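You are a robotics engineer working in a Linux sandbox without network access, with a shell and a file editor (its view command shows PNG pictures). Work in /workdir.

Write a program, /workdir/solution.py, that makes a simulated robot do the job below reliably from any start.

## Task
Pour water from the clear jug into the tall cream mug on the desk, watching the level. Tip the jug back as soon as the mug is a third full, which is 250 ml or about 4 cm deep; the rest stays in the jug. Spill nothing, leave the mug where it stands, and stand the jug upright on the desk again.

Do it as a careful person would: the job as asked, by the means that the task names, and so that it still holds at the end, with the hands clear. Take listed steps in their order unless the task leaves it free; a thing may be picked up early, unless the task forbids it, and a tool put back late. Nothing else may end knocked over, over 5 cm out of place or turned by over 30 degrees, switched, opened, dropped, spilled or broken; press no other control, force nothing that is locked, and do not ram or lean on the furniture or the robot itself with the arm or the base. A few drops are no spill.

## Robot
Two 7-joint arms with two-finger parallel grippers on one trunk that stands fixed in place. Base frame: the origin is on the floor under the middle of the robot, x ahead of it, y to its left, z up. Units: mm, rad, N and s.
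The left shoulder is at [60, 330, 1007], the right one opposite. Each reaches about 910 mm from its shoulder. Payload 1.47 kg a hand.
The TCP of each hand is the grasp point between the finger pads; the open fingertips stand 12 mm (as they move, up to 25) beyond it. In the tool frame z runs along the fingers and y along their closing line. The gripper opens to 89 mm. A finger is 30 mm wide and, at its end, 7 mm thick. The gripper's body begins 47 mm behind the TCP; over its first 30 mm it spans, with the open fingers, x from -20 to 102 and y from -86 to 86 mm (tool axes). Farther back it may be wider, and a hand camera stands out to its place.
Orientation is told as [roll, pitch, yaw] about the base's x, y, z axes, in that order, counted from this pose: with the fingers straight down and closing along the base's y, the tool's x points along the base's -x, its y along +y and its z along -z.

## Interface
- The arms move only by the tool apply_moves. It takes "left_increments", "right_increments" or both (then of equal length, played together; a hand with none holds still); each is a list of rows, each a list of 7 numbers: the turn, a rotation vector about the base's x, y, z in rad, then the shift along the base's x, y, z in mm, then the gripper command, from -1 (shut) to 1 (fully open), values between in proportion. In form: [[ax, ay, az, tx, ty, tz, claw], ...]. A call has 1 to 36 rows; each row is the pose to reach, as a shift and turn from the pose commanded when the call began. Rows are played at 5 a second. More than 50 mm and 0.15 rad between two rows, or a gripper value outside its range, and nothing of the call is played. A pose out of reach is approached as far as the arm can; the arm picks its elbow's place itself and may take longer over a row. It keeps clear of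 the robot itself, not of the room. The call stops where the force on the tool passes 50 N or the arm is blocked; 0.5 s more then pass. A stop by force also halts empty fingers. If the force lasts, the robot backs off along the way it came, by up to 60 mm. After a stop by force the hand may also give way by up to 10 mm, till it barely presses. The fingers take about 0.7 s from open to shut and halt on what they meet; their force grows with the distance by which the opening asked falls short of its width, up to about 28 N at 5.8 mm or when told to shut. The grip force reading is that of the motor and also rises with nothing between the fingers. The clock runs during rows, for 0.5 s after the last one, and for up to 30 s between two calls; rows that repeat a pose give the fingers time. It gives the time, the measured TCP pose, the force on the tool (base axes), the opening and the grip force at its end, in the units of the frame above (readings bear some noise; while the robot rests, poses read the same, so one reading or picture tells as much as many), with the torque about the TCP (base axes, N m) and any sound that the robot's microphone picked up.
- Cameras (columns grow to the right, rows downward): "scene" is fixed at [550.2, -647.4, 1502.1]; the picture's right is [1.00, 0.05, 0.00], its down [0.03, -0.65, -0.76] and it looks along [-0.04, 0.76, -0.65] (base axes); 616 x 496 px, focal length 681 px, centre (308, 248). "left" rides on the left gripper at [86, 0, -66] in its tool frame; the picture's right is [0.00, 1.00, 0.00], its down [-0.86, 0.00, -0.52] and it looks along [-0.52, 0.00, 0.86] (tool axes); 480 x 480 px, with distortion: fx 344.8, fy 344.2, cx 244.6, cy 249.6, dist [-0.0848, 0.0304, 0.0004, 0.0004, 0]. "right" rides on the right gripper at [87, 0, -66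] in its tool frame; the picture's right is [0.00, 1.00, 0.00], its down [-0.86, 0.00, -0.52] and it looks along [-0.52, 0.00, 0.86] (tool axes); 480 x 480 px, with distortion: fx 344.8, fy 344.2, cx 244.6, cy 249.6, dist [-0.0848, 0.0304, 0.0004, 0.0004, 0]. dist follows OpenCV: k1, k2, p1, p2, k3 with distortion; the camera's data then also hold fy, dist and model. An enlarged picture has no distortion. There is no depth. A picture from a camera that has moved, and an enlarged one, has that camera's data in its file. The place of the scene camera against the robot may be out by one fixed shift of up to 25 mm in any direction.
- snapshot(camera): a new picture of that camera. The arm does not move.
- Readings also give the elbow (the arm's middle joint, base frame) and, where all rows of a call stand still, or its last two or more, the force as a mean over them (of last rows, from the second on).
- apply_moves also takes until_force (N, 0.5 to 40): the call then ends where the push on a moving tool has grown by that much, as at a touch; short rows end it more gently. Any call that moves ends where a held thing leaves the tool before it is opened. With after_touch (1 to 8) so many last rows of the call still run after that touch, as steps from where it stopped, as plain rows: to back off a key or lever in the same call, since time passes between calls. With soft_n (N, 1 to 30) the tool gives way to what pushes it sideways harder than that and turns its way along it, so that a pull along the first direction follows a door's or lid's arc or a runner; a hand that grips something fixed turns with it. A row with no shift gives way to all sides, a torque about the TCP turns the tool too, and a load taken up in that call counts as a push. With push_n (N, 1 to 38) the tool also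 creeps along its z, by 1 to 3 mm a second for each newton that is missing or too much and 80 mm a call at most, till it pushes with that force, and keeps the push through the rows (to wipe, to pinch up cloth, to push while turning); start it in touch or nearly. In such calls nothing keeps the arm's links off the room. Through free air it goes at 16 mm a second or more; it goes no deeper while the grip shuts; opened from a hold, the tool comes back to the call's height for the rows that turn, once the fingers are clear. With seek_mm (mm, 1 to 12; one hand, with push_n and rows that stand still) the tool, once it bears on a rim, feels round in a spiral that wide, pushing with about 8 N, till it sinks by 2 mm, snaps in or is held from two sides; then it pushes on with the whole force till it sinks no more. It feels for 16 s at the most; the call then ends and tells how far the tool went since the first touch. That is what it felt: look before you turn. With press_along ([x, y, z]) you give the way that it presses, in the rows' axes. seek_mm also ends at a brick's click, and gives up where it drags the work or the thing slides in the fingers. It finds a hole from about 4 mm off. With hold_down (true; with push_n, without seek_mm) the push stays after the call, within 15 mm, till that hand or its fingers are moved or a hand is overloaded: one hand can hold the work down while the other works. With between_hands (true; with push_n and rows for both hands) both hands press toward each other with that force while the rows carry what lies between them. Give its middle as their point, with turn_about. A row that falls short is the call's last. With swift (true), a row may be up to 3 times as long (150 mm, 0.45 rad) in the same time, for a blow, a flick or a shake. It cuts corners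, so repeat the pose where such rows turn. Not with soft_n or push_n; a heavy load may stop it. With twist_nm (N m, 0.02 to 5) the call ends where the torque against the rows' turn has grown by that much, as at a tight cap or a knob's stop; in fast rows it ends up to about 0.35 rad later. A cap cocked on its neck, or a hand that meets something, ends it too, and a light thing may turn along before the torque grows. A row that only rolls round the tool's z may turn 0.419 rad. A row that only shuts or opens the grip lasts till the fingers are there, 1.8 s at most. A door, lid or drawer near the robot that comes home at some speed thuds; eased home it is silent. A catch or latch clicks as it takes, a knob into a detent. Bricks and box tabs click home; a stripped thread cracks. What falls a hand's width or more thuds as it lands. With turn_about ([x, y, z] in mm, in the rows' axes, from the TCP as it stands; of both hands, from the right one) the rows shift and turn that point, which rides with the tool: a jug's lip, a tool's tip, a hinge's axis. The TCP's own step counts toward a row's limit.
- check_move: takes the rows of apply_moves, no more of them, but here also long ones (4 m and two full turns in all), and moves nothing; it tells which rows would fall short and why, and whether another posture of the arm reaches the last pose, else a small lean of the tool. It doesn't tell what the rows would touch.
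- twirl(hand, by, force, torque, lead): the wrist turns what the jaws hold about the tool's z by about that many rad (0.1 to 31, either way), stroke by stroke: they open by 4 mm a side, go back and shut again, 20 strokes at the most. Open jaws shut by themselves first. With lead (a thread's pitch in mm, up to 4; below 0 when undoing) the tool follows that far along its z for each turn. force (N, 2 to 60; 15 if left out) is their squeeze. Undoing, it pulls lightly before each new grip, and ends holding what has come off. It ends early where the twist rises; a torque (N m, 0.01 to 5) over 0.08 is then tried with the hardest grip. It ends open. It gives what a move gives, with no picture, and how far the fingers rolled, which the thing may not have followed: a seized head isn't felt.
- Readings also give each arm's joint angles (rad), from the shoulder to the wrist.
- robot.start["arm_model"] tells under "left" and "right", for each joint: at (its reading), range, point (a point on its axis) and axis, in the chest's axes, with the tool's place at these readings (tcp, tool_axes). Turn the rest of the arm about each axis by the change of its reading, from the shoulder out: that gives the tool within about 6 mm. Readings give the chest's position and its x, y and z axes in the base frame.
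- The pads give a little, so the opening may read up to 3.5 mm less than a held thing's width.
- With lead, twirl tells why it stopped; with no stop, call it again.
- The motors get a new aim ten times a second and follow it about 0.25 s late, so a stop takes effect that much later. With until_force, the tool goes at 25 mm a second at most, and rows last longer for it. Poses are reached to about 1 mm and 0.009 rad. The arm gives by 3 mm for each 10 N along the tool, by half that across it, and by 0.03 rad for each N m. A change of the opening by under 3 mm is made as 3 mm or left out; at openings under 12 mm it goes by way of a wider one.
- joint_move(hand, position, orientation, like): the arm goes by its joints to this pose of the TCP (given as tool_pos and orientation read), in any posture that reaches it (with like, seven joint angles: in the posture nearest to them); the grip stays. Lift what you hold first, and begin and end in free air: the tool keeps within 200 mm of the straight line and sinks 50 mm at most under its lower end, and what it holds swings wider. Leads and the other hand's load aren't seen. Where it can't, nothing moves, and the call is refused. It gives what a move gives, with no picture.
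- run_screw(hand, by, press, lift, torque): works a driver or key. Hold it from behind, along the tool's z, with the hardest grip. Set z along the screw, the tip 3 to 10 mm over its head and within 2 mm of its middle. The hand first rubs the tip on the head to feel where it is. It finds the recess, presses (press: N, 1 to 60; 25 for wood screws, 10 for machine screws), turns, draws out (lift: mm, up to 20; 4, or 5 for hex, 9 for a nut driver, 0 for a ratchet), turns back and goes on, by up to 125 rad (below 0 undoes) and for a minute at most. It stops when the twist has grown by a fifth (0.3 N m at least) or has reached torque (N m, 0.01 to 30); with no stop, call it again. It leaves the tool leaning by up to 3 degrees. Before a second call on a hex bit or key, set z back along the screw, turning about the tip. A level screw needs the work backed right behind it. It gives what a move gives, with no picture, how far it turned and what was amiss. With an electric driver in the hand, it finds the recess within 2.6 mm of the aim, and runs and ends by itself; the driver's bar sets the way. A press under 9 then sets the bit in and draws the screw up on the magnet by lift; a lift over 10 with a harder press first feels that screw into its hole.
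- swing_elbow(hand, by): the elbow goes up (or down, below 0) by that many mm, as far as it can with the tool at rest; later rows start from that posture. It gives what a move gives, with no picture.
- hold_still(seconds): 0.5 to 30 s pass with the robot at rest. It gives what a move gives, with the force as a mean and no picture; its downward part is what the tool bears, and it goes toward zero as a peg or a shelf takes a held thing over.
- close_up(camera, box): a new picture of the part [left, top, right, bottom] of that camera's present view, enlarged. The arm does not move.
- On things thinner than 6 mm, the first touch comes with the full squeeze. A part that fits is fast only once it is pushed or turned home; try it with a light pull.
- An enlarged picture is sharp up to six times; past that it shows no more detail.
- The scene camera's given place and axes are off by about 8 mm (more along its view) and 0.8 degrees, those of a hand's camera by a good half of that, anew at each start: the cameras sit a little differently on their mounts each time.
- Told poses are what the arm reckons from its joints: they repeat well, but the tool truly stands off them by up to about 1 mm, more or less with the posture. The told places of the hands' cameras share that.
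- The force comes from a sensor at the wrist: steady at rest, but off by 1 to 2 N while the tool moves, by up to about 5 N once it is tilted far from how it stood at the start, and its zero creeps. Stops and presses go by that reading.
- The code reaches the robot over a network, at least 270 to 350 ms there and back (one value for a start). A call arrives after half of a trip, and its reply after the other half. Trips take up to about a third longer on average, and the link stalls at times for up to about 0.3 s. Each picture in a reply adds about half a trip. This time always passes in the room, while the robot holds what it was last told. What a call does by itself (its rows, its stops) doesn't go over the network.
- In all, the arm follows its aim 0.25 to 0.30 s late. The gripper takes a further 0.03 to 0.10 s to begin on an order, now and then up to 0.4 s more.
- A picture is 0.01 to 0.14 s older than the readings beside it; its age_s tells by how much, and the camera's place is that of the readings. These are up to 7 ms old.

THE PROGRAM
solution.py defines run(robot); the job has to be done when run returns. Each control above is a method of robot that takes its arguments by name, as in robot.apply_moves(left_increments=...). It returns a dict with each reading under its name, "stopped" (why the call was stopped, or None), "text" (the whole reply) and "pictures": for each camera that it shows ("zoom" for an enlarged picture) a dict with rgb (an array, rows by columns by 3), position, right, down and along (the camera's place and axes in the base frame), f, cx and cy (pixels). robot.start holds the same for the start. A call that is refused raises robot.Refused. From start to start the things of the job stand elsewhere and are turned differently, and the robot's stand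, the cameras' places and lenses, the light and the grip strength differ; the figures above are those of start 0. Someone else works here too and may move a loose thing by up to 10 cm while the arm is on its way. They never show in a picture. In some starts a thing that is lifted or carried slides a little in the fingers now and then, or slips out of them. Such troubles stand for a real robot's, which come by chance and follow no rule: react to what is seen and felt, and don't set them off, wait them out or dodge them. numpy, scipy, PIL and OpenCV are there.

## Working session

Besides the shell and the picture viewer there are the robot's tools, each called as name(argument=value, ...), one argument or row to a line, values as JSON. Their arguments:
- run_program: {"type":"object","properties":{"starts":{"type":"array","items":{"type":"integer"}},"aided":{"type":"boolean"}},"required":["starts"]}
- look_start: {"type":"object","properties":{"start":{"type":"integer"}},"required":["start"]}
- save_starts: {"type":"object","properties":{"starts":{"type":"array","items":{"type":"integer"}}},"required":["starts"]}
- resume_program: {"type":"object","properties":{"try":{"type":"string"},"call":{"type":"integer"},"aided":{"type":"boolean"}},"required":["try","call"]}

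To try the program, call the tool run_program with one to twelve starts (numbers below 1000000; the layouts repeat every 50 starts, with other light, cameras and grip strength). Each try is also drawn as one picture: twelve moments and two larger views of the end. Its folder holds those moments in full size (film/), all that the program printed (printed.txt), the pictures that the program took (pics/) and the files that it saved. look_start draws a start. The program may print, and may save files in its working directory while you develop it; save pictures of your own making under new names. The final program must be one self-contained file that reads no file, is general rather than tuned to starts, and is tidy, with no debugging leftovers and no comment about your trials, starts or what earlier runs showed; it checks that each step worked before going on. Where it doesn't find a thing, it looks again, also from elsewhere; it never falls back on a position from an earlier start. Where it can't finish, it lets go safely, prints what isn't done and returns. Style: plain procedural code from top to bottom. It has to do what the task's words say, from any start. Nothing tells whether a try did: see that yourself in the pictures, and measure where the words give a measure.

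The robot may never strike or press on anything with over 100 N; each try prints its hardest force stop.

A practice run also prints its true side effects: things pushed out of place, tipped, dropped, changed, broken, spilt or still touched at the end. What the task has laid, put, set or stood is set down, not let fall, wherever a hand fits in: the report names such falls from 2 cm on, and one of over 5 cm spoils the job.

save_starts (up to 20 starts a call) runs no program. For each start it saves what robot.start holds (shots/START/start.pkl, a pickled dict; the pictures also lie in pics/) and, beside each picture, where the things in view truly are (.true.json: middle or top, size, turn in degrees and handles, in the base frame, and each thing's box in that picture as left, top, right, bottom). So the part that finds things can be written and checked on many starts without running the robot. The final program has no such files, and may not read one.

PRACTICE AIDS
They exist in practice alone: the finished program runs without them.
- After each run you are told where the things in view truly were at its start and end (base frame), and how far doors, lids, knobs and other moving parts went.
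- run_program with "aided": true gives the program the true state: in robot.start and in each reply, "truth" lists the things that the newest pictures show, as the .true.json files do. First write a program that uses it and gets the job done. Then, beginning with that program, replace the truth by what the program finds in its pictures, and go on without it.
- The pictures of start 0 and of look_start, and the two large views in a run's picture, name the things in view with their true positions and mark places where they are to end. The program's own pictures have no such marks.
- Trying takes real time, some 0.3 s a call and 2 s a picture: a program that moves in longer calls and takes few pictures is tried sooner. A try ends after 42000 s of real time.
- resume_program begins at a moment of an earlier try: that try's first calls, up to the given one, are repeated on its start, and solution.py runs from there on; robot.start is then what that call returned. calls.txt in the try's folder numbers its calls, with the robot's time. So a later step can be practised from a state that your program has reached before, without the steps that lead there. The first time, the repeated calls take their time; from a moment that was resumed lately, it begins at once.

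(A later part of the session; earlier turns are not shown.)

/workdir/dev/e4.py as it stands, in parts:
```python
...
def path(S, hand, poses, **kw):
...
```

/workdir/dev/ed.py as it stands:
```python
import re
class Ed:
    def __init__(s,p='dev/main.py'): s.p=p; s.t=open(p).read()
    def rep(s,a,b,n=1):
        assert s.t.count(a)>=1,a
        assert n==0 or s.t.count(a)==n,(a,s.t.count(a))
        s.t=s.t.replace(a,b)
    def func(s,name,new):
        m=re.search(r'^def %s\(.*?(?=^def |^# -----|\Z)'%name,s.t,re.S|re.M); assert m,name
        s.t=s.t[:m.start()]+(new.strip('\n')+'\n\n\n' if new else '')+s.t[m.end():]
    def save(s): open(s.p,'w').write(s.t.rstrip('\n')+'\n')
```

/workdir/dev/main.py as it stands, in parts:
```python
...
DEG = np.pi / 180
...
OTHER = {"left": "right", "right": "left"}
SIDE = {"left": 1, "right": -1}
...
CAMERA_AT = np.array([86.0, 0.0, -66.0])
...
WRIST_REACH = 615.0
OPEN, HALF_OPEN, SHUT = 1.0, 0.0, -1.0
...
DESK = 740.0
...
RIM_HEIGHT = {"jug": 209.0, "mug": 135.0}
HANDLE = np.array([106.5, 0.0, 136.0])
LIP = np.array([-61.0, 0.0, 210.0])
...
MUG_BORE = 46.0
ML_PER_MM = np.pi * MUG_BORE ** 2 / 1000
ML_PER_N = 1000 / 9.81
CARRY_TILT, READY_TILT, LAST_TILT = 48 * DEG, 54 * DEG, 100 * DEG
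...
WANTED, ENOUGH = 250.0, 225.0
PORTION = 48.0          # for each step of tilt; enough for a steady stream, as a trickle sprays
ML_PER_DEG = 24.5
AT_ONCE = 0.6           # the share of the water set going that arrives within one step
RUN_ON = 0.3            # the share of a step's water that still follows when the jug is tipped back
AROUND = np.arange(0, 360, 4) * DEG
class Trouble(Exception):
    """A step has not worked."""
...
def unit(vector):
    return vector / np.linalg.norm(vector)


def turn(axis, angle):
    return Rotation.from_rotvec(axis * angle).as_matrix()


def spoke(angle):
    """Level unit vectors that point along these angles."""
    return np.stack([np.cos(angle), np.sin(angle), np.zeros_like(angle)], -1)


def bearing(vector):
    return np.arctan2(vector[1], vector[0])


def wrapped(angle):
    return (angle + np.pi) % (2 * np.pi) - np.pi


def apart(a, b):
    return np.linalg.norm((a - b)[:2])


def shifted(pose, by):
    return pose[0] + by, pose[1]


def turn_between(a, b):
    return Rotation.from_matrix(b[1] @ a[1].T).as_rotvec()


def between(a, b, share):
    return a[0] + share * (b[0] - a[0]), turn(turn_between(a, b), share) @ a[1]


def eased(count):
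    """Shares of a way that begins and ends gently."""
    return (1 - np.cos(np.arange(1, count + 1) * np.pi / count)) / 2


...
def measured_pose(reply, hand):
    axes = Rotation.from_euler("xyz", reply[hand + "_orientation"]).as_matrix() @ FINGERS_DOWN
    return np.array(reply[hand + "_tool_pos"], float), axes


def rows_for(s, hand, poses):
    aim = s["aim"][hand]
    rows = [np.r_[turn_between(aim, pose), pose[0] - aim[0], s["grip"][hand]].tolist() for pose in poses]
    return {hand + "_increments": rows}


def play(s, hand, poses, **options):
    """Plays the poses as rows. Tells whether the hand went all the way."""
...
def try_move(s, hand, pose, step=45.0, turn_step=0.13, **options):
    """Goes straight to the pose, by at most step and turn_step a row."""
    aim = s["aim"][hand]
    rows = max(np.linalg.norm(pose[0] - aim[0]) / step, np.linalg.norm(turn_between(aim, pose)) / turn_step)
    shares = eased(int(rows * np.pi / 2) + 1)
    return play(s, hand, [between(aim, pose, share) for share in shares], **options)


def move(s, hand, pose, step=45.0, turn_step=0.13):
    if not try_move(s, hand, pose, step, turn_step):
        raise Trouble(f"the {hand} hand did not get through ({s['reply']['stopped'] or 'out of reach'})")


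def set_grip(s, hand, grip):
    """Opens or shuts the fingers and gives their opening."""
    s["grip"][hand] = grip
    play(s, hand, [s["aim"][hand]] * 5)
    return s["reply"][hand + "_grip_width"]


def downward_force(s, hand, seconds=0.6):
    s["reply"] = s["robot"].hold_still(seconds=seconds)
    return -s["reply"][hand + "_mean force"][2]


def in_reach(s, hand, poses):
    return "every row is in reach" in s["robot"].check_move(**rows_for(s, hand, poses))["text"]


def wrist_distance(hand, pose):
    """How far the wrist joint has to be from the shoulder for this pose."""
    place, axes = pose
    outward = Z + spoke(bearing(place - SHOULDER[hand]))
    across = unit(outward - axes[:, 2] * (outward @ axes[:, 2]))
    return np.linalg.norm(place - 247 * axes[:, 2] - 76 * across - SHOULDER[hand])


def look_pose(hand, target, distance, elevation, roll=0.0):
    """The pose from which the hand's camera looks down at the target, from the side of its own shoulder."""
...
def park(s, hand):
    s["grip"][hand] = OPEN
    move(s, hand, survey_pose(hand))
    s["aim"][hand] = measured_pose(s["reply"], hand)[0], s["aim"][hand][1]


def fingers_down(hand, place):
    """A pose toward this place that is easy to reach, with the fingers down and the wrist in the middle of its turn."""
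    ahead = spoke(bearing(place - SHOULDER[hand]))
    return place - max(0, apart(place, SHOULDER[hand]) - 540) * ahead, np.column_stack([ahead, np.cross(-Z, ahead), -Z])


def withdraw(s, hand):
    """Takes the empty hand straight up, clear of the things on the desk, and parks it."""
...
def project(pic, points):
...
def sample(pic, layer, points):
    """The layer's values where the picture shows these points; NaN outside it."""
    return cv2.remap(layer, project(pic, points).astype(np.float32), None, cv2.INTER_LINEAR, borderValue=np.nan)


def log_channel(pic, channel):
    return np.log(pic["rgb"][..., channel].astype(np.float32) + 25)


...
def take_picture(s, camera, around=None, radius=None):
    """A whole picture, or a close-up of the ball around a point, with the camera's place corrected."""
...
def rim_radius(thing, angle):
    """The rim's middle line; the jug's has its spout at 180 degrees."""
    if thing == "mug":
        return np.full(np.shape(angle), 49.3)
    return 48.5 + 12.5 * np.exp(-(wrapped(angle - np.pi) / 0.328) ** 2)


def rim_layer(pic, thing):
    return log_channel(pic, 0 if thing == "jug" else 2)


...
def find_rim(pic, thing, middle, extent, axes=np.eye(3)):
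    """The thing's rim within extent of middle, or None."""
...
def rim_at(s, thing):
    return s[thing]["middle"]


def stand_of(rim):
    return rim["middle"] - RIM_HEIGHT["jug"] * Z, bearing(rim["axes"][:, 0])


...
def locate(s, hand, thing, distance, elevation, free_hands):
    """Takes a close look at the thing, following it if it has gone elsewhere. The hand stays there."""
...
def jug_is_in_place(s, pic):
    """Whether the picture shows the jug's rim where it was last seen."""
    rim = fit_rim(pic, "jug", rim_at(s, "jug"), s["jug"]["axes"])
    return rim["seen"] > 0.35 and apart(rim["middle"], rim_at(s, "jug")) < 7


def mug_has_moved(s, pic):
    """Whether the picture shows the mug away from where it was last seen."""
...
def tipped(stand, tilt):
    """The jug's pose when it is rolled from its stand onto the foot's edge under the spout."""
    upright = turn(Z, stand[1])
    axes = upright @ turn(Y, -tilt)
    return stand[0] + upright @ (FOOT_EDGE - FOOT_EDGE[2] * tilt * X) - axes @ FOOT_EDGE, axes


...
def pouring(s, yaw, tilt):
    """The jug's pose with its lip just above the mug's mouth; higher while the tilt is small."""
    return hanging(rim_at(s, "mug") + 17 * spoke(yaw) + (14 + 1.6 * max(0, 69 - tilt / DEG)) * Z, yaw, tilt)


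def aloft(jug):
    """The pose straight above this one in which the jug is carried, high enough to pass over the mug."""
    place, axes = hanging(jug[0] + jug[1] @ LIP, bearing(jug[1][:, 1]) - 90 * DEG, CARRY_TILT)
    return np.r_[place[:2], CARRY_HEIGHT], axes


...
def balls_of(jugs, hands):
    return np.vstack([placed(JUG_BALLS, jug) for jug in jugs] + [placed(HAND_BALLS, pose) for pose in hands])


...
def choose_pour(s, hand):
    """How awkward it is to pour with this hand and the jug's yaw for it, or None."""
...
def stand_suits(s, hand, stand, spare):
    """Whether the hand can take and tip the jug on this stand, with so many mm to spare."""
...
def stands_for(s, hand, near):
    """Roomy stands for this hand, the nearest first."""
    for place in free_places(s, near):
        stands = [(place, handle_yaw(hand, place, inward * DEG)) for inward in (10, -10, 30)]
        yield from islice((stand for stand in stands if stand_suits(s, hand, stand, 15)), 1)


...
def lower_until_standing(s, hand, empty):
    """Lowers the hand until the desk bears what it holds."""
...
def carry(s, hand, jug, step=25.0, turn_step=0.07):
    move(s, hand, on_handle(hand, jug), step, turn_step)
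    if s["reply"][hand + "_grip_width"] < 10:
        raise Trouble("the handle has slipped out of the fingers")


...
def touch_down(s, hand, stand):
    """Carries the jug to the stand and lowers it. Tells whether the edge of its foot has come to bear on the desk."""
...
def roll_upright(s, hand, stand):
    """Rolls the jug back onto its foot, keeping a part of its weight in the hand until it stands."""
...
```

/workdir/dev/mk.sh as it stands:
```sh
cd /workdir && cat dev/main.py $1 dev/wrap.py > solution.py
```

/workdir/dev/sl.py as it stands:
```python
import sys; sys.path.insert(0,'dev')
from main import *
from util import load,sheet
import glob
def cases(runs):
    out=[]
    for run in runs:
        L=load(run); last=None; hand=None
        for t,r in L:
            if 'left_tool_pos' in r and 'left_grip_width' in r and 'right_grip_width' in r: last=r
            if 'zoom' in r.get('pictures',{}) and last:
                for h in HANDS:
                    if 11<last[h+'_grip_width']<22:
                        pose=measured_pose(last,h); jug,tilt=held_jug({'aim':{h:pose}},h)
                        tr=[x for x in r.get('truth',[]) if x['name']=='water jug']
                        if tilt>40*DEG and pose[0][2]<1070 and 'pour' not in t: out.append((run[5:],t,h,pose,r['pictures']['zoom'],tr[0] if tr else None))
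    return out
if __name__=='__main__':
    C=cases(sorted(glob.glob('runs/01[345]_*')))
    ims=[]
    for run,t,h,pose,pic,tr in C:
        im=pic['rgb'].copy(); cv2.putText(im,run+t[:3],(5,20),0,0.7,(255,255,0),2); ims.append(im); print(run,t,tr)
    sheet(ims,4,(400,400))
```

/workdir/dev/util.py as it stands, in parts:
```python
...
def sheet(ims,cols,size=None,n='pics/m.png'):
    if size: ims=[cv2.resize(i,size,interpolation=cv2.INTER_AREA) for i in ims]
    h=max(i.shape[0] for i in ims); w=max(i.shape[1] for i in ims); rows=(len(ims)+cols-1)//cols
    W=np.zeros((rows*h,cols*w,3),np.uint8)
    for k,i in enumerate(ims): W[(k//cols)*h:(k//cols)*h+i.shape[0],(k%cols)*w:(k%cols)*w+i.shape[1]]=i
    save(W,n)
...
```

View /workdir/pics/m.png

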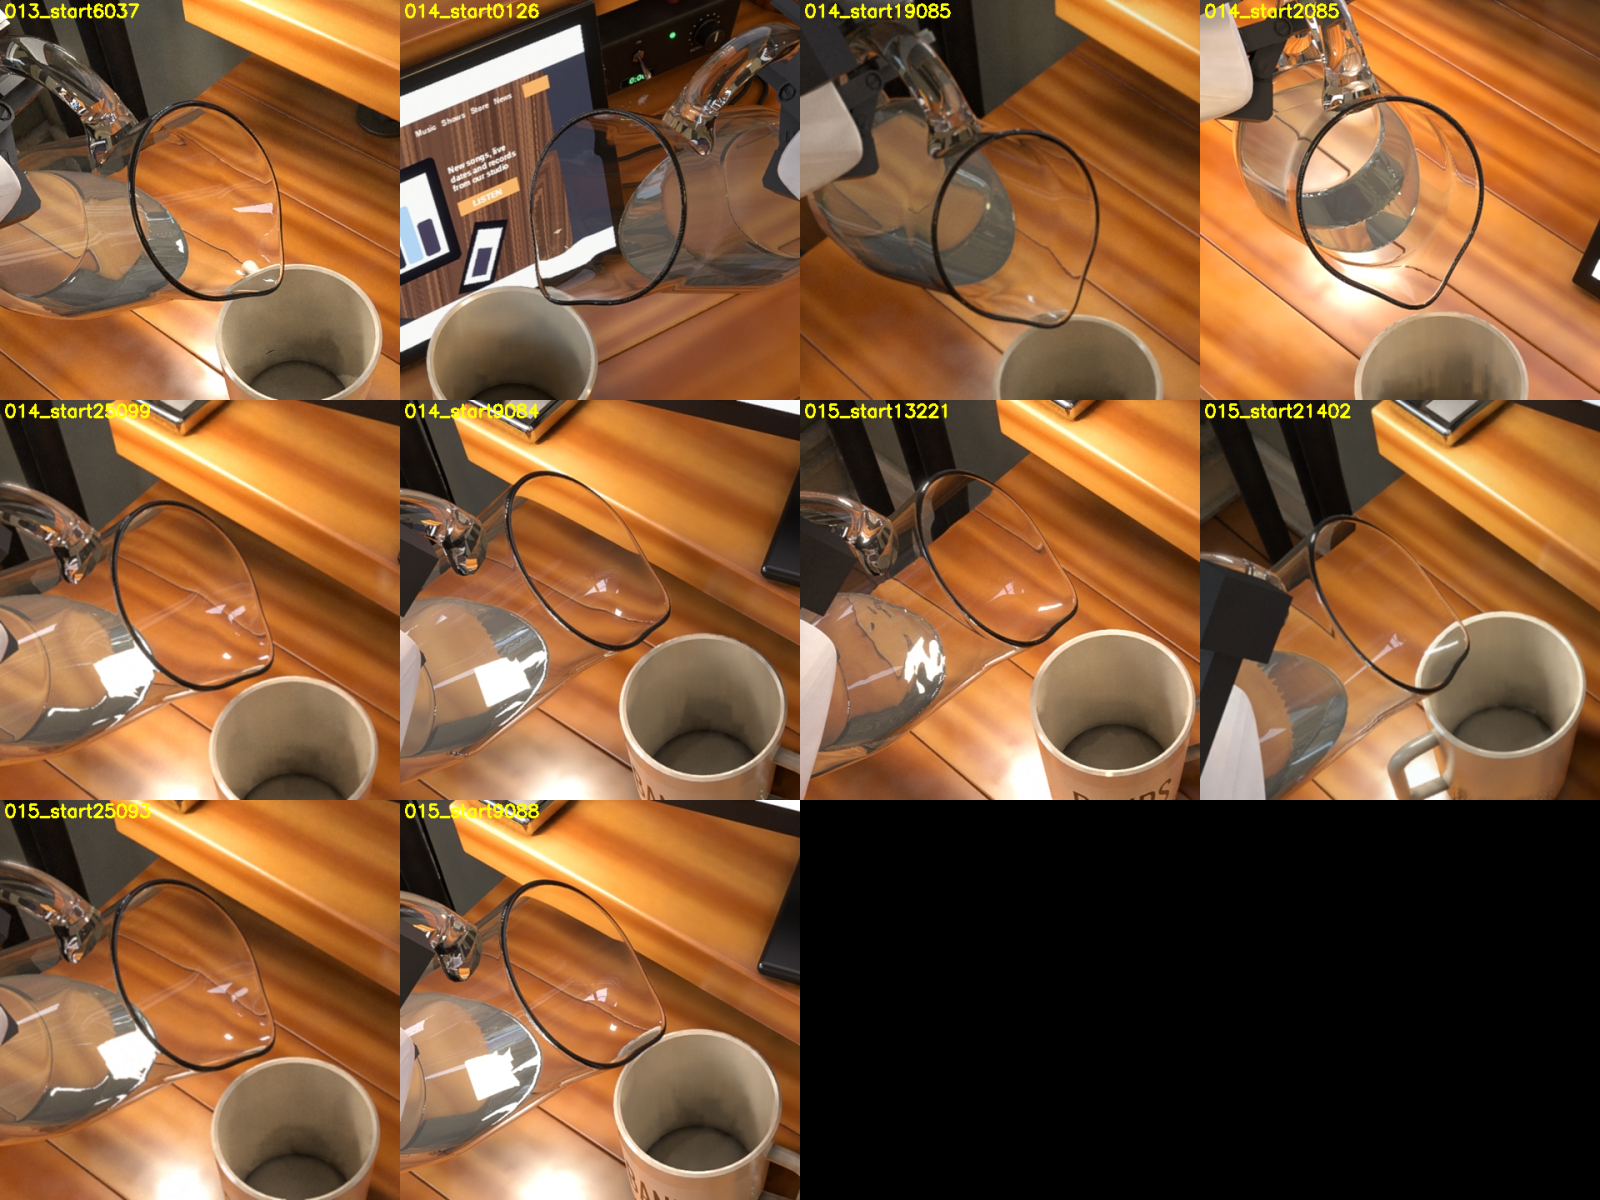

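```bash
cd /workdir && cat > dev/sl2.py <<'E'
import sys; sys.path.insert(0,'dev')
from sl import *
import time
np.set_printoptions(precision=1,suppress=True)
PLAY = np.array([3.0, 9.0, 6.0, 7 * DEG, 3.5 * DEG, 5 * DEG])

def fit_held(pic, jug, seed=0):
    pixels_a_mm = pic["f"] / np.linalg.norm(jug[0] - pic["position"])
    brush = cv2.getStructuringElement(cv2.MORPH_ELLIPSE, (int(3 * pixels_a_mm) * 2 + 1,) * 2)
    strokes = np.clip(cv2.morphologyEx(cv2.GaussianBlur(rim_layer(pic, "jug"), (0, 0), 0.4 * pixels_a_mm), cv2.MORPH_BLACKHAT, brush) / 0.4, 0, 1)
    outline = spoke(AROUND) * rim_radius("jug", AROUND)[:, None] + RIM_HEIGHT["jug"] * Z - HANDLE
    draw = np.random.default_rng(seed)
    guesses = draw.normal(size=(6000, 6)) * 1.3
    for blur in (4, 3, 2, 1.5, 1, 0.7, 0.5):
        slides = guesses * PLAY
        rims = HANDLE + slides[:, None, :3] + outline @ Rotation.from_rotvec(slides[:, 3:]).as_matrix().transpose(0, 2, 1)
        seen = np.nan_to_num(sample(pic, cv2.GaussianBlur(strokes, (0, 0), blur * pixels_a_mm), jug[0] + rims @ jug[1].T)).mean(1)
        best = np.argsort(0.002 * (guesses ** 2).sum(1) - seen)[:100]
        g=guesses[best[0]]
        guesses = guesses[draw.choice(best, 3000)] + draw.normal(size=(3000, 6)) * blur / 12
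    return rims[best[0]], seen[best[0]], g*PLAY, strokes

if __name__=='__main__':
  C=cases(sorted(glob.glob('runs/01[345]_*')))
  ims=[]
  for run,t,h,pose,pic,tr in C:
    forward = -SIDE[h] * Y
    grip = turn(Y, 8 * DEG) @ turn(X, SIDE[h] * 10 * DEG) @ np.column_stack([Z, np.cross(forward, Z), forward])
    axes=pose[1]@grip.T; jug=(pose[0]-axes@[105.5,0,128],axes)
    im=pic['rgb'].copy()
    for seed in range(3):
        t0=time.time(); rim,seen,g,st=fit_held(pic,jug,seed)
        R=Rotation.from_rotvec(g[3:]).as_matrix(); c=HANDLE+g[:3]+R@([26.5,0,105]-HANDLE)
        print(run,'seen %.2f'%seen,'lip',rim[45]-[-61,0,209],g[:3],g[3:]/DEG,'centre err',(jug[0]+axes@c-tr['centre']),'%.1fs'%(time.time()-t0))
    for p in project(pic,jug[0]+rim@axes.T): cv2.circle(im,tuple(p.round().astype(int)),1,(0,255,0),-1)
    ims.append(im)
  sheet(ims,4,(400,400))
E
python3 dev/sl2.py
```

```text
013_start6 seen 0.93 lip [-1.3  0.5  8.2] [-1.5 -1.   7.7] [ 0.3  0.2 -0.7] centre err [  0.  -10.4   6.1] 0.1s
013_start6 seen 0.93 lip [-1.3 -0.4  8. ] [-1.1  1.1  8.7] [ 0.2 -0.2  0.4] centre err [ -0.5 -10.4   6.8] 0.1s
013_start6 seen 0.93 lip [-1.4 -0.4  8.2] [-1.2  1.1  8.7] [ 0.1 -0.2  0.5] centre err [ -0.4 -10.5   6.7] 0.1s
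014_start0 seen 0.90 lip [ 0.7 -3.2 -4.9] [ 1.6  1.2 -2.5] [ 1.1 -0.8  1. ] centre err [0.6 0.6 0.8] 0.1s
014_start0 seen 0.90 lip [ 0.7 -2.8 -5.1] [ 2.   0.5 -1.9] [ 1.4 -1.1  0.6] centre err [0.6 0.5 1.3] 0.1s
014_start0 seen 0.90 lip [ 0.6 -3.9 -4.8] [ 1.1  2.9 -3.3] [ 1.4 -0.5  1.7] centre err [1.3 0.8 0. ] 0.1s
014_start19 seen 0.97 lip [-14.7  -1.8   2.9] [-12.3   0.4   8.7] [-1.  -2.   1.2] centre err [ -0.1 -12.4  -4.5] 0.1s
014_start19 seen 0.88 lip [-13.3   0.4   4.9] [-8.7  1.5 16.8] [-0.3 -4.   0.5] centre err [ -2.8 -13.5   2.5] 0.1s
014_start19 seen 0.95 lip [-13.6  -1.9   4.3] [-10.2   4.7  13. ] [-0.  -2.9  2.2] centre err [ -3.6 -12.7  -0.7] 0.1s
014_start2 seen 0.98 lip [ 2.4  1.8 -0. ] [ 1.   3.1 -3.3] [0.2 1.1 0.3] centre err [-4.3 -0.3 -0.7] 0.1s
014_start2 seen 0.98 lip [ 2.5  1.3 -0.9] [ 2.   5.  -2.1] [1.  0.4 0.8] centre err [-5.5  1.   0.6] 0.1s
014_start2 seen 0.98 lip [ 2.5  1.6 -0.3] [ 1.3  3.8 -2.9] [0.6 0.9 0.5] centre err [-4.8  0.2 -0.2] 0.1s
014_start25 seen 0.81 lip [11.6 -9.9  8.4] [ 4.4  6.3 -4.7] [4.3 4.8 3.6] centre err [-7.9 -3.   6.3] 0.1s
014_start25 seen 0.81 lip [11.8 -9.7  8.6] [ 5.   6.3 -3.8] [4.1 4.5 3.6] centre err [-7.9 -2.9  7.2] 0.1s
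014_start25 seen 0.81 lip [12.4 -8.7  9.5] [ 6.1  8.7 -1.7] [4.2 4.1 4. ] centre err [-9.4 -4.   9.1] 0.1s
014_start9 seen 0.85 lip [ 17.5 -21.9   8.2] [ 9.3  3.4 -4.6] [6.  4.9 5.9] centre err [-6.5 -3.9 11.5] 0.1s
014_start9 seen 0.84 lip [ 16.5 -22.5   7.3] [ 8.1  1.3 -6.3] [6.1 5.2 5.3] centre err [-5.6 -3.1  9.7] 0.1s
014_start9 seen 0.84 lip [ 16.7 -22.4   7.5] [ 8.4  2.6 -5.7] [6.1 5.1 5.8] centre err [-6.1 -3.5 10.1] 0.1s
015_start13 seen 0.75 lip [ 10.3 -36.2   3.8] [ 1.1 -5.5 -9.1] [4.  4.9 8.8] centre err [5.4 4.5 1.7] 0.1s
015_start13 seen 0.77 lip [ 11.2 -34.4   5. ] [ 2.4 -4.1 -7.5] [4.6 4.8 8.3] centre err [3.9 2.7 3.6] 0.1s
015_start13 seen 0.77 lip [ 11.2 -34.2   5.1] [ 2.3 -4.2 -7.6] [4.6 4.8 8.3] centre err [3.9 2.7 3.5] 0.1s
015_start21 seen 0.71 lip [11.5  4.5  2.8] [ 9.5  2.8 -1.6] [ 0.3  1.5 -0.8] centre err [-4.2 -1.7  9.8] 0.1s
015_start21 seen 0.71 lip [10.9  4.   3.2] [ 8.   1.9 -3. ] [ 0.2  2.1 -0.9] centre err [-3.2 -1.3  8.1] 0.1s
015_start21 seen 0.70 lip [10.7  3.4  2.7] [ 8.1  1.3 -2.9] [-0.1  2.  -0.7] centre err [-2.9 -0.5  8. ] 0.1s
015_start25 seen 0.82 lip [11.4 -8.9  7.6] [ 4.1  1.2 -6.8] [3.8 5.1 1.7] centre err [-7.1 -2.9  5.5] 0.1s
015_start25 seen 0.82 lip [12.  -8.7  8.4] [ 4.6  2.6 -5.9] [4.  5.1 2. ] centre err [-8.  -3.7  6.4] 0.1s
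015_start25 seen 0.82 lip [11.6 -9.8  7.8] [ 4.   2.6 -6.9] [4.1 5.3 2.3] centre err [-7.6 -3.2  5.4] 0.1s
015_start9 seen 0.86 lip [15.5 -8.   8.3] [ 8.8  2.3 -4.9] [2.3 4.7 2.5] centre err [-4.8 -1.5 10.1] 0.1s
015_start9 seen 0.85 lip [ 13.7 -10.    6.7] [ 6.5  1.2 -7.3] [1.8 5.  3. ] centre err [-3.1 -0.2  6.9] 0.1s
015_start9 seen 0.85 lip [ 13.5 -10.5   6.7] [ 5.7  0.7 -8.4] [2.  5.3 3. ] centre err [-2.8 -0.1  5.9] 0.1s
```

View /workdir/pics/m.png

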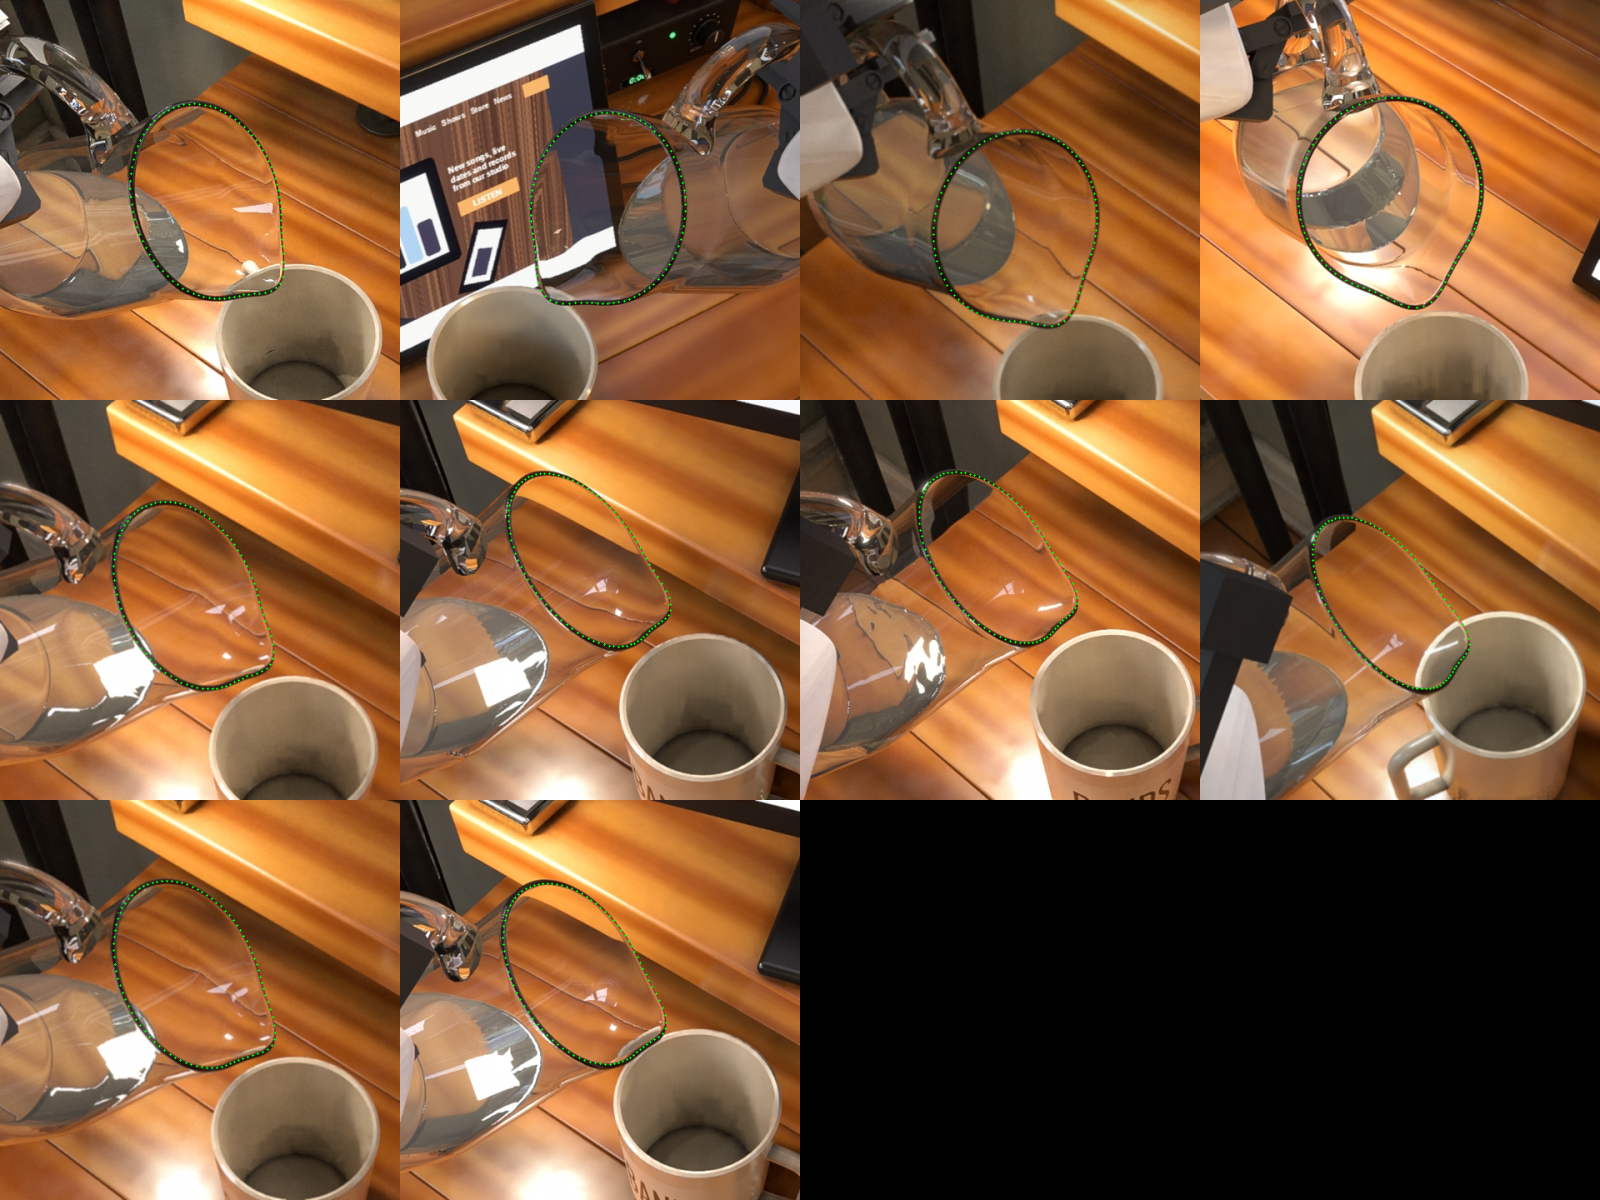

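```bash
cd /workdir && cp dev/main.py dev/main_v2.py && cat > /tmp/e.py <<'E'
import sys; sys.path.insert(0,'dev')
from ed import Ed
e=Ed()
e.rep('''MUG_BORE = 46.0
''','''MUG_BORE, MUG_FLOOR = 46.0, 6.0
''')
e.rep('''CARRY_HEIGHT = DESK + 205
''','''CARRY_HEIGHT = DESK + 205
PLAY = np.array([3.0, 9.0, 6.0, 7 * DEG, 3.5 * DEG, 5 * DEG])   # how the jug may shift and turn in the fingers
''')
e.func('floor_height','')
e.func('far_wall','')
e.func('step_in','')
e.func('volume_seen','''
def fit_held_jug(pic, jug):
    """Fits the rim of a jug that is held in about this pose, by ever finer random guesses.

    Gives how far the lip is off its place, in the jug's frame; or None if the rim is not seen.
    """
    pixels_a_mm = pic["f"] / np.linalg.norm(jug[0] - pic["position"])
    brush = cv2.getStructuringElement(cv2.MORPH_ELLIPSE, (2 * int(3 * pixels_a_mm) + 1,) * 2)
    layer = cv2.GaussianBlur(rim_layer(pic, "jug"), (0, 0), 0.4 * pixels_a_mm)
    strokes = np.clip(cv2.morphologyEx(layer, cv2.MORPH_BLACKHAT, brush) / 0.4, 0, 1)
    outline = np.vstack([spoke(AROUND) * rim_radius("jug", AROUND)[:, None] + RIM_HEIGHT["jug"] * Z, LIP])
    draw = np.random.default_rng(0)
    guesses = 1.3 * draw.normal(size=(6000, 6))
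    for blur in (4, 3, 2, 1.5, 1, 0.7, 0.5):
        shifts, turns = np.hsplit(guesses * PLAY, 2)
        rims = HANDLE + shifts[:, None] + (outline - HANDLE) @ Rotation.from_rotvec(-turns).as_matrix()
        blurred = cv2.GaussianBlur(strokes, (0, 0), blur * pixels_a_mm)
        seen = np.nan_to_num(sample(pic, blurred, jug[0] + rims @ jug[1].T)).mean(1)
        best = np.argsort(0.002 * np.sum(guesses ** 2, 1) - seen)[:100]
        guesses = guesses[draw.choice(best, 3000)] + blur / 12 * draw.normal(size=(3000, 6))
    print("   held fit %.2f" % seen[best[0]], rims[best[0], -1] - LIP)
    return rims[best[0], -1] - LIP if seen[best[0]] > 0.5 else None


def volume_seen(rim, about):
    """The ml in the mug by the line where grey water meets its cream far wall, looked for near about; or None."""
    pic = dict(rim["pic"], position=rim["pic"]["position"] + rim["middle"] - rim["by_size"])
    depths = about / ML_PER_MM + np.arange(-14.0, 14.1, 0.25)
    ways = spoke(bearing(rim["middle"] - pic["position"]) + np.arange(-30, 31) * DEG)
    wall = rim["middle"] + MUG_BORE * ways + (MUG_FLOOR + depths - RIM_HEIGHT["mug"])[:, None, None] * Z
    warmth = np.median(sample(pic, log_channel(pic, 0) - log_channel(pic, 2), wall), 1)
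    rise = np.nan_to_num(np.convolve(warmth, np.r_[np.ones(8), 0, -np.ones(8)] / 8, "valid"))
    return depths[rise.argmax() + 8] * ML_PER_MM if rise.max() > 0.045 else None
''')
e.func('view_of','''
def view_of(s, hand, thing, distance, elevation):
    """A look pose for the thing, from farther back where the arm is too short or the other hand in the way."""
    other_hand = balls_of([], [s["aim"][OTHER[hand]]])
    for more, less in ((0, 0), (50, 0), (100, 1), (150, 2), (200, 4), (250, 7), (300, 10)):
        pose = look_pose(hand, rim_at(s, thing), distance + more, elevation - less * DEG)
        if (wrist_distance(hand, pose) < WRIST_REACH and room_between(balls_of([], [pose]), other_hand) > 60
                and in_reach(s, hand, [pose])):
            break
    return pose
''')
e.func('on_handle','''
def tilt_of(axes):
    return np.arctan2(axes[2, 0], axes[2, 2])


def grip_axes(hand, tilt):
    """The hand's axes in the jug's frame. Near the desk the fingers point a little down, which keeps the wrist off it."""
    forward = -SIDE[hand] * Y
    lean = 5 * DEG * np.clip(1 - tilt / (35 * DEG), 0, 1)
    return turn(Y, 3 * DEG) @ turn(X, SIDE[hand] * lean) @ np.column_stack([Z, np.cross(forward, Z), forward])


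def on_handle(hand, jug, slid=np.zeros(3)):
    """The hand's pose on the handle of a jug in this pose, whose lip has slid by so much."""
    return jug[0] + jug[1] @ (HANDLE - slid), jug[1] @ grip_axes(hand, tilt_of(jug[1]))
''')
e.rep('''def room_to_furniture(s, balls):''','''def room_between(balls, others):
    return np.min(np.linalg.norm(balls[:, None, :3] - others[:, :3], axis=2) - balls[:, 3:] - others[:, 3])


def room_to_furniture(s, balls):''')
e.func('held_jug','''
def held_jug(s, hand):
    """The pose that the jug has in this hand."""
    place, tool = s["aim"][hand]
    axes = tool @ grip_axes(hand, tilt_of(tool @ grip_axes(hand, CARRY_TILT).T)).T
    return place - axes @ HANDLE, axes
''')
e.rep('held_jug(s, hand)[0]','held_jug(s, hand)',0)
e.rep('''    jug, tilt = held_jug(s, hand)
''','''    jug = held_jug(s, hand)
    tilt = tilt_of(jug[1])
''')
e.rep('''def close_up_of(s, hand, thing):''','''def note_stand(s, stand):
    s["jug"] = {"middle": stand[0] + RIM_HEIGHT["jug"] * Z, "axes": turn(Z, stand[1])}


def close_up_of(s, hand, thing):''')
e.func('shift_jug','''
def shift_jug(s, way, hand, poses):
    """Carries the jug by its rim, just clear of the desk, for as long as it hangs in the fingers."""
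    above, *poses, _ = poses
    s["grip"][hand] = HALF_OPEN
    move(s, hand, fingers_down(hand, above[0] + 20 * Z))
    move(s, hand, above)
    if not mug_has_moved(s, take_picture(s, OTHER[hand])):
        move(s, hand, shifted(poses[0], 70 * Z))
        if jug_is_in_place(s, take_picture(s, hand)) and try_move(s, hand, poses[0], 8, until_force=4):
            empty = downward_force(s, hand)
            if 2 < set_grip(s, hand, SHUT) < 14:
                for stand, pose in zip(way, poses):
                    if not try_move(s, hand, shifted(pose, 18 * Z), 7, 0.09):
                        break
                    note_stand(s, stand)
                    print("   pinch load %.1f w %.1f" % (downward_force(s, hand) - empty, s["reply"][hand + "_grip_width"]))
                    if downward_force(s, hand) - empty < 2 or s["reply"][hand + "_grip_width"] < 2:
                        break
            lower_until_standing(s, hand, empty)
            set_grip(s, hand, HALF_OPEN)
    withdraw(s, hand)
''')
e.rep('''    carry(s, hand, shifted(tipped(stand, CARRY_TILT), 25 * Z), 8)
    if downward_force(s, hand) - s["empty"] < 6:
        raise Trouble("the jug did not come off the desk")
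''','''    s["lifted"] = True
    carry(s, hand, shifted(tipped(stand, CARRY_TILT), 25 * Z), 8)
    if downward_force(s, hand) - s["empty"] < 6:
        raise Trouble("the jug did not come off the desk")
''')
e.func('slide_in_hand','')
e.func('watch_level','''
def watch(s, hand, jug, slid, about):
    """Looks at spout and mug with the other hand, the jug being held for this pose and slide.

    Gives the slide that is seen now and the volume in the mug (or None); nothing if the mug has gone.
    """
    held = jug[0] - jug[1] @ slid, jug[1]
    mouth = jug[0] + RIM_HEIGHT["jug"] * jug[1][:, 2]
    pic = take_picture(s, OTHER[hand], (mouth + rim_at(s, "mug")) / 2, 110)
    rim = find_rim(pic, "mug", rim_at(s, "mug"), (30, 30))
    if not rim or apart(rim["middle"], rim_at(s, "mug")) > 8:
        return None
    return fit_held_jug(pic, held), volume_seen(rim, about)
''')
e.save()
E
python3 /tmp/e.py; grep -n "def pour(" -A62 dev/main.py | head -5
```

```text
874:def pour(s, hand, yaw, slid):
875-    """Tilts the jug step by step, watching the level, and tips it back when that is reached or the mug has gone.
876-
877-    The weight that the hand loses tells where to look for the level, and steadies its reading against waves.
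878-    """
```

```bash
cd /workdir && cat > /tmp/e.py <<'E'
import sys; sys.path.insert(0,'dev')
from ed import Ed
e=Ed()
e.rep('''    Gives how far the lip is off its place, in the jug's frame; or None if the rim is not seen.''','''    Gives how far the lip is off its place, or None if the rim is not seen.''')
e.rep('''    return rims[best[0], -1] - LIP if seen[best[0]] > 0.5 else None''','''    return jug[1] @ (rims[best[0], -1] - LIP) if seen[best[0]] > 0.45 else None''')
e.rep('''    print("   held fit %.2f" % seen[best[0]], rims[best[0], -1] - LIP)
''','''    DEBUG["fit"] = seen[best[0]]
''')
e.rep('''DEG = np.pi / 180
''','''DEG = np.pi / 180
DEBUG = {}
''')
e.func('on_handle','''
def on_handle(hand, jug):
    """The hand's pose on the handle of a jug in this pose."""
    return jug[0] + jug[1] @ HANDLE, jug[1] @ grip_axes(hand, tilt_of(jug[1]))
''')
e.func('tilt_jug','''
def watch(s, hand, about):
    """Looks at spout and mug with the other hand's camera.

    Gives whether the mug is still there, how far the lip is off its place, and the ml seen in the mug.
    """
    jug = held_jug(s, hand)
    mouth = jug[0] + RIM_HEIGHT["jug"] * jug[1][:, 2]
    pic = take_picture(s, OTHER[hand], (mouth + rim_at(s, "mug")) / 2, 110)
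    rim = find_rim(pic, "mug", rim_at(s, "mug"), (15, 15))
    if not rim or apart(rim["middle"], rim_at(s, "mug")) > 8:
        return False, None, None
    return True, fit_held_jug(pic, jug), volume_seen(rim, about)


def tilt_jug(s, hand, yaw, tilt, slide, rows):
    """Tilts the jug about its lip, making up for a slide in the fingers, though never by going lower."""
    start = s["aim"][hand]
    goal = shifted(on_handle(hand, pouring(s, yaw, tilt)), -np.r_[slide[:2], min(slide[2], 0)])
    if not play(s, hand, [between(start, goal, row / rows) for row in range(1, rows + 1)]):
        raise Trouble("the jug could not be tilted")
''')
e.func('watch','') if False else None
import re
# drop the older watch()
i=e.t.rindex('def watch(s, hand, jug, slid, about)'); j=e.t.index('def pour(',i); e.t=e.t[:i]+e.t[j:]
e.func('pour','''
def pour(s, hand, yaw, slide):
    """Tilts the jug step by step, watching the level, and tips it back when that is reached or the mug has gone.

    The weight that the hand loses tells where to look for the level, and steadies its reading against waves.
    """
    tilt, gain, in_place = READY_TILT, 0.0, True
    tilt_jug(s, hand, yaw, tilt, slide, 10)
    weight_at_empty_mug = s["volume"] + ML_PER_N * downward_force(s, hand, 1.5)
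    print("gauge %.0f load %.0f" % (weight_at_empty_mug, weight_at_empty_mug - ML_PER_N * s["empty"])); DEBUG["gauge"] = weight_at_empty_mug
    while in_place and tilt < LAST_TILT and np.linalg.norm(slide) < MOST_SLIDE:
        missing = WANTED - s["volume"] - RUN_ON * gain
        if missing < RUN_ON * gain + 3:
            break
        portion = missing / max(1, round(missing / PORTION))
        tilt += np.clip((portion - (1 - AT_ONCE) * gain) / AT_ONCE, 0, 75) / ML_PER_DEG * DEG
        tilt_jug(s, hand, yaw, tilt, slide, 6)
        weight = -ML_PER_N * s["reply"][hand + "_ft_force"][2]
        in_place, slide_seen, seen = watch(s, hand, weight_at_empty_mug - weight)
        if slide_seen is not None:
            slide = slide + np.clip((slide_seen - slide) / 2, -6, 6)
        if seen is not None:
            weight_at_empty_mug += 0.5 * (seen + weight - weight_at_empty_mug)
        gain = max(weight_at_empty_mug - weight - s["volume"], 0)
        s["volume"] = weight_at_empty_mug - weight
        print("pour %.1f t %.1f weighed %.0f seen %s vol %.0f gain %.0f slide %s %.2f" % (tilt / DEG, s["reply"]["time"], DEBUG["gauge"] - weight, seen and round(seen), s["volume"], gain, slide_seen, DEBUG["fit"]))
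    for tilt in np.linspace(tilt, READY_TILT, 3)[1:]:
        tilt_jug(s, hand, yaw, tilt, slide, 5)
    weighed = weight_at_empty_mug - ML_PER_N * downward_force(s, hand, 1.5)
    seen = watch(s, hand, weighed)[2]
    s["volume"] = weighed if seen is None else seen
    print("after weighed %.0f seen %s" % (DEBUG["gauge"] - weight_at_empty_mug + weighed, seen))
''')
e.func('fill_mug','''
def fill_mug(s, hand):
    """Brings the lifted jug over the mug and pours, following the mug for as long as this hand reaches it."""
    watcher = OTHER[hand]
    for _ in range(4):
        choice = choose_pour(s, hand)
        if not choice:
            return
        yaw = choice[1]
        expected = rim_at(s, "mug")
        carry(s, hand, aloft(pouring(s, yaw, READY_TILT)))
        if apart(locate(s, watcher, "mug", 500, 58 * DEG, [watcher])["middle"], expected) < 15:
            carry(s, hand, shifted(pouring(s, yaw, READY_TILT), 20 * Z))
            in_place, slide, _ = watch(s, hand, s["volume"])
            print("slide", in_place, slide, DEBUG.get("fit"))
            if in_place:
                if slide is None or np.linalg.norm(slide) > MOST_SLIDE:
                    raise Trouble("the jug has slid too far in the fingers")
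                pour(s, hand, yaw, slide)
            carry(s, hand, aloft(held_jug(s, hand)))
        park(s, watcher)
        if s["volume"] > ENOUGH:
            return
''')
e.rep('''CARRY_HEIGHT = DESK + 205
''','''CARRY_HEIGHT = DESK + 205
MOST_SLIDE = 40.0
''')
e.func('put_back','''
def put_back(s, hand):
    """Stands the jug up again, from wherever the hand holds it, and lets go of the handle."""
    if s["lifted"] and downward_force(s, hand) - s["empty"] > 4:
        try_move(s, hand, on_handle(hand, aloft(held_jug(s, hand))), 22, 0.06)
        park(s, OTHER[hand])
        old = stand_of(s["jug"])
        stands = chain([old] if stand_suits(s, hand, old, -5) else [], islice(stands_for(s, hand, old[0]), 3), [old])
        stand = next((stand for stand in stands if touch_down(s, hand, stand)), None)
        if not stand:
            raise Trouble("the jug found no footing on the desk")
        note_stand(s, stand)
        s["lifted"] = False
    if not s["lifted"] and s["reply"][hand + "_grip_width"] > 10:
        roll_upright(s, hand, stand_of(s["jug"]))
    s["lifted"] = False
    set_grip(s, hand, HALF_OPEN)
    place, axes = s["aim"][hand]
    move(s, hand, (place - 70 * axes[:, 2], axes), 15)
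''')
e.rep('put_back(s, hand, stand)\n    withdraw','put_back(s, hand)\n    withdraw')
e.rep('put_back(s, hand, stand_of(s["jug"]))','put_back(s, hand)')
e.rep('"floor": None','"lifted": False')
e.rep('''    s["lifted"] = True
    carry(s, hand, shifted(tipped(stand, CARRY_TILT), 25 * Z), 8)
    if downward_force(s, hand) - s["empty"] < 6:
        raise Trouble("the jug did not come off the desk")
''','''    carry(s, hand, shifted(tipped(stand, CARRY_TILT), 25 * Z), 8)
    if downward_force(s, hand) - s["empty"] < 6:
        raise Trouble("the jug did not come off the desk")
    s["lifted"] = True
''')
e.save()
E
python3 /tmp/e.py; python3 -c "
import sys; sys.path.insert(0,'dev'); import main"; grep -n "^def \(watch\|tilt_jug\|pour\)" dev/main.py
```

```text
572:def pouring(s, yaw, tilt):
634:def pour_poses(s, hand, yaw):
855:def watch(s, hand, about):
869:def tilt_jug(s, hand, yaw, tilt, slide, rows):
877:def pour(s, hand, yaw, slide):
980:def pour_with(s, hand):
```

```bash
cd /workdir && cat > /tmp/e.py <<'E'
import sys; sys.path.insert(0,'dev')
from ed import Ed
e=Ed()
e.func('play','''
def play(s, hand, poses, **options):
    """Plays the poses as rows. Tells whether the hand went all the way."""
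    reply = s["reply"] = s["robot"].apply_moves(**rows_for(s, hand, poses), **options)
    arrived = not reply["stopped"] and "out of reach" not in reply["text"]
    s["aim"][hand] = poses[-1] if arrived else measured_pose(reply, hand)
    return arrived
''')
e.func('try_move','''
def try_move(s, hand, pose, step=45.0, turn_step=0.13, **options):
    """Goes straight to the pose, by at most step and turn_step a row, in as many calls as that takes."""
    aim = s["aim"][hand]
    rows = np.pi / 2 * max(np.linalg.norm(pose[0] - aim[0]) / step, np.linalg.norm(turn_between(aim, pose)) / turn_step)
    calls = int(rows / 35) + 1
    shares = eased(int(rows / calls) + 1)
    return all(play(s, hand, [between(aim, pose, (call + share) / calls) for share in shares], **options)
               for call in range(calls))
''')
e.rep('''    rise = np.nan_to_num(np.convolve(warmth, np.r_[np.ones(8), 0, -np.ones(8)] / 8, "valid"))
    return depths[rise.argmax() + 8] * ML_PER_MM if rise.max() > 0.045 else None
''','''    steepness = (pic["position"] - rim["middle"])[2] / apart(pic["position"], rim["middle"])
    warmth[MUG_FLOOR + depths < RIM_HEIGHT["mug"] - 1.9 * MUG_BORE * steepness] = np.nan
    rise = np.nan_to_num(np.convolve(warmth, np.r_[np.ones(8), 0, -np.ones(8)] / 8, "valid"))
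    return depths[rise.argmax() + 8] * ML_PER_MM if rise.max() > 0.045 else None
''')
e.save()
E
python3 /tmp/e.py
cat > dev/nopour.py <<'E'


def pour(s, hand, yaw, slide):
    tilt_jug(s, hand, yaw, READY_TILT, slide, 10)
    w = s["aim"][OTHER[hand]]; cam = w[0] + w[1] @ CAMERA_AT - rim_at(s, "mug")
    print("load %.0f" % (ML_PER_N * (downward_force(s, hand, 1.5) - s["empty"])), "watch", watch(s, hand, 0), "dist %.0f elev %.0f" % (np.linalg.norm(cam), np.arcsin(unit(cam)[2]) / DEG),
          [l[:260] for l in s["robot"].check_move(**rows_for(s, hand, [on_handle(hand, pouring(s, yaw, t * DEG)) for t in range(60, 101, 5)]))["text"].split("\n") if "reach" in l][:1])
    s["volume"] = 250.0
E
cat > dev/track.py <<'E'

_play = play
def play(s, hand, poses, **options):
    ok = _play(s, hand, poses, **options)
    if s["grip"][hand] == SHUT and s["reply"][hand + "_grip_width"] > 11 and s["volume"] == 0:
        jug = held_jug({"aim": {hand: measured_pose(s["reply"], hand)}}, hand); tilt = tilt_of(jug[1])
        r = s["robot"].snapshot(camera=OTHER[hand])
        for t in r.get("truth", []):
            if t["name"] == "water jug":
                print("   t %.0f tilt %.0f  d_tilt %.1f d_yaw %.1f d_handle" % (s["reply"]["time"], tilt / DEG, t["tilt"] - tilt / DEG, wrapped((t["yaw"] + 90) * DEG - bearing(jug[1][:, 1])) / DEG),
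                      (t["handles"][0] - jug[0]) @ jug[1] - [106.5, 0, 134], "centre", (t["centre"] - jug[0]) @ jug[1] - [26.5, 0, 105])
    return ok
E
sh dev/mk.sh "dev/nopour.py dev/track.py"; python3 -c "import solution"
```

```text
(no output)
```

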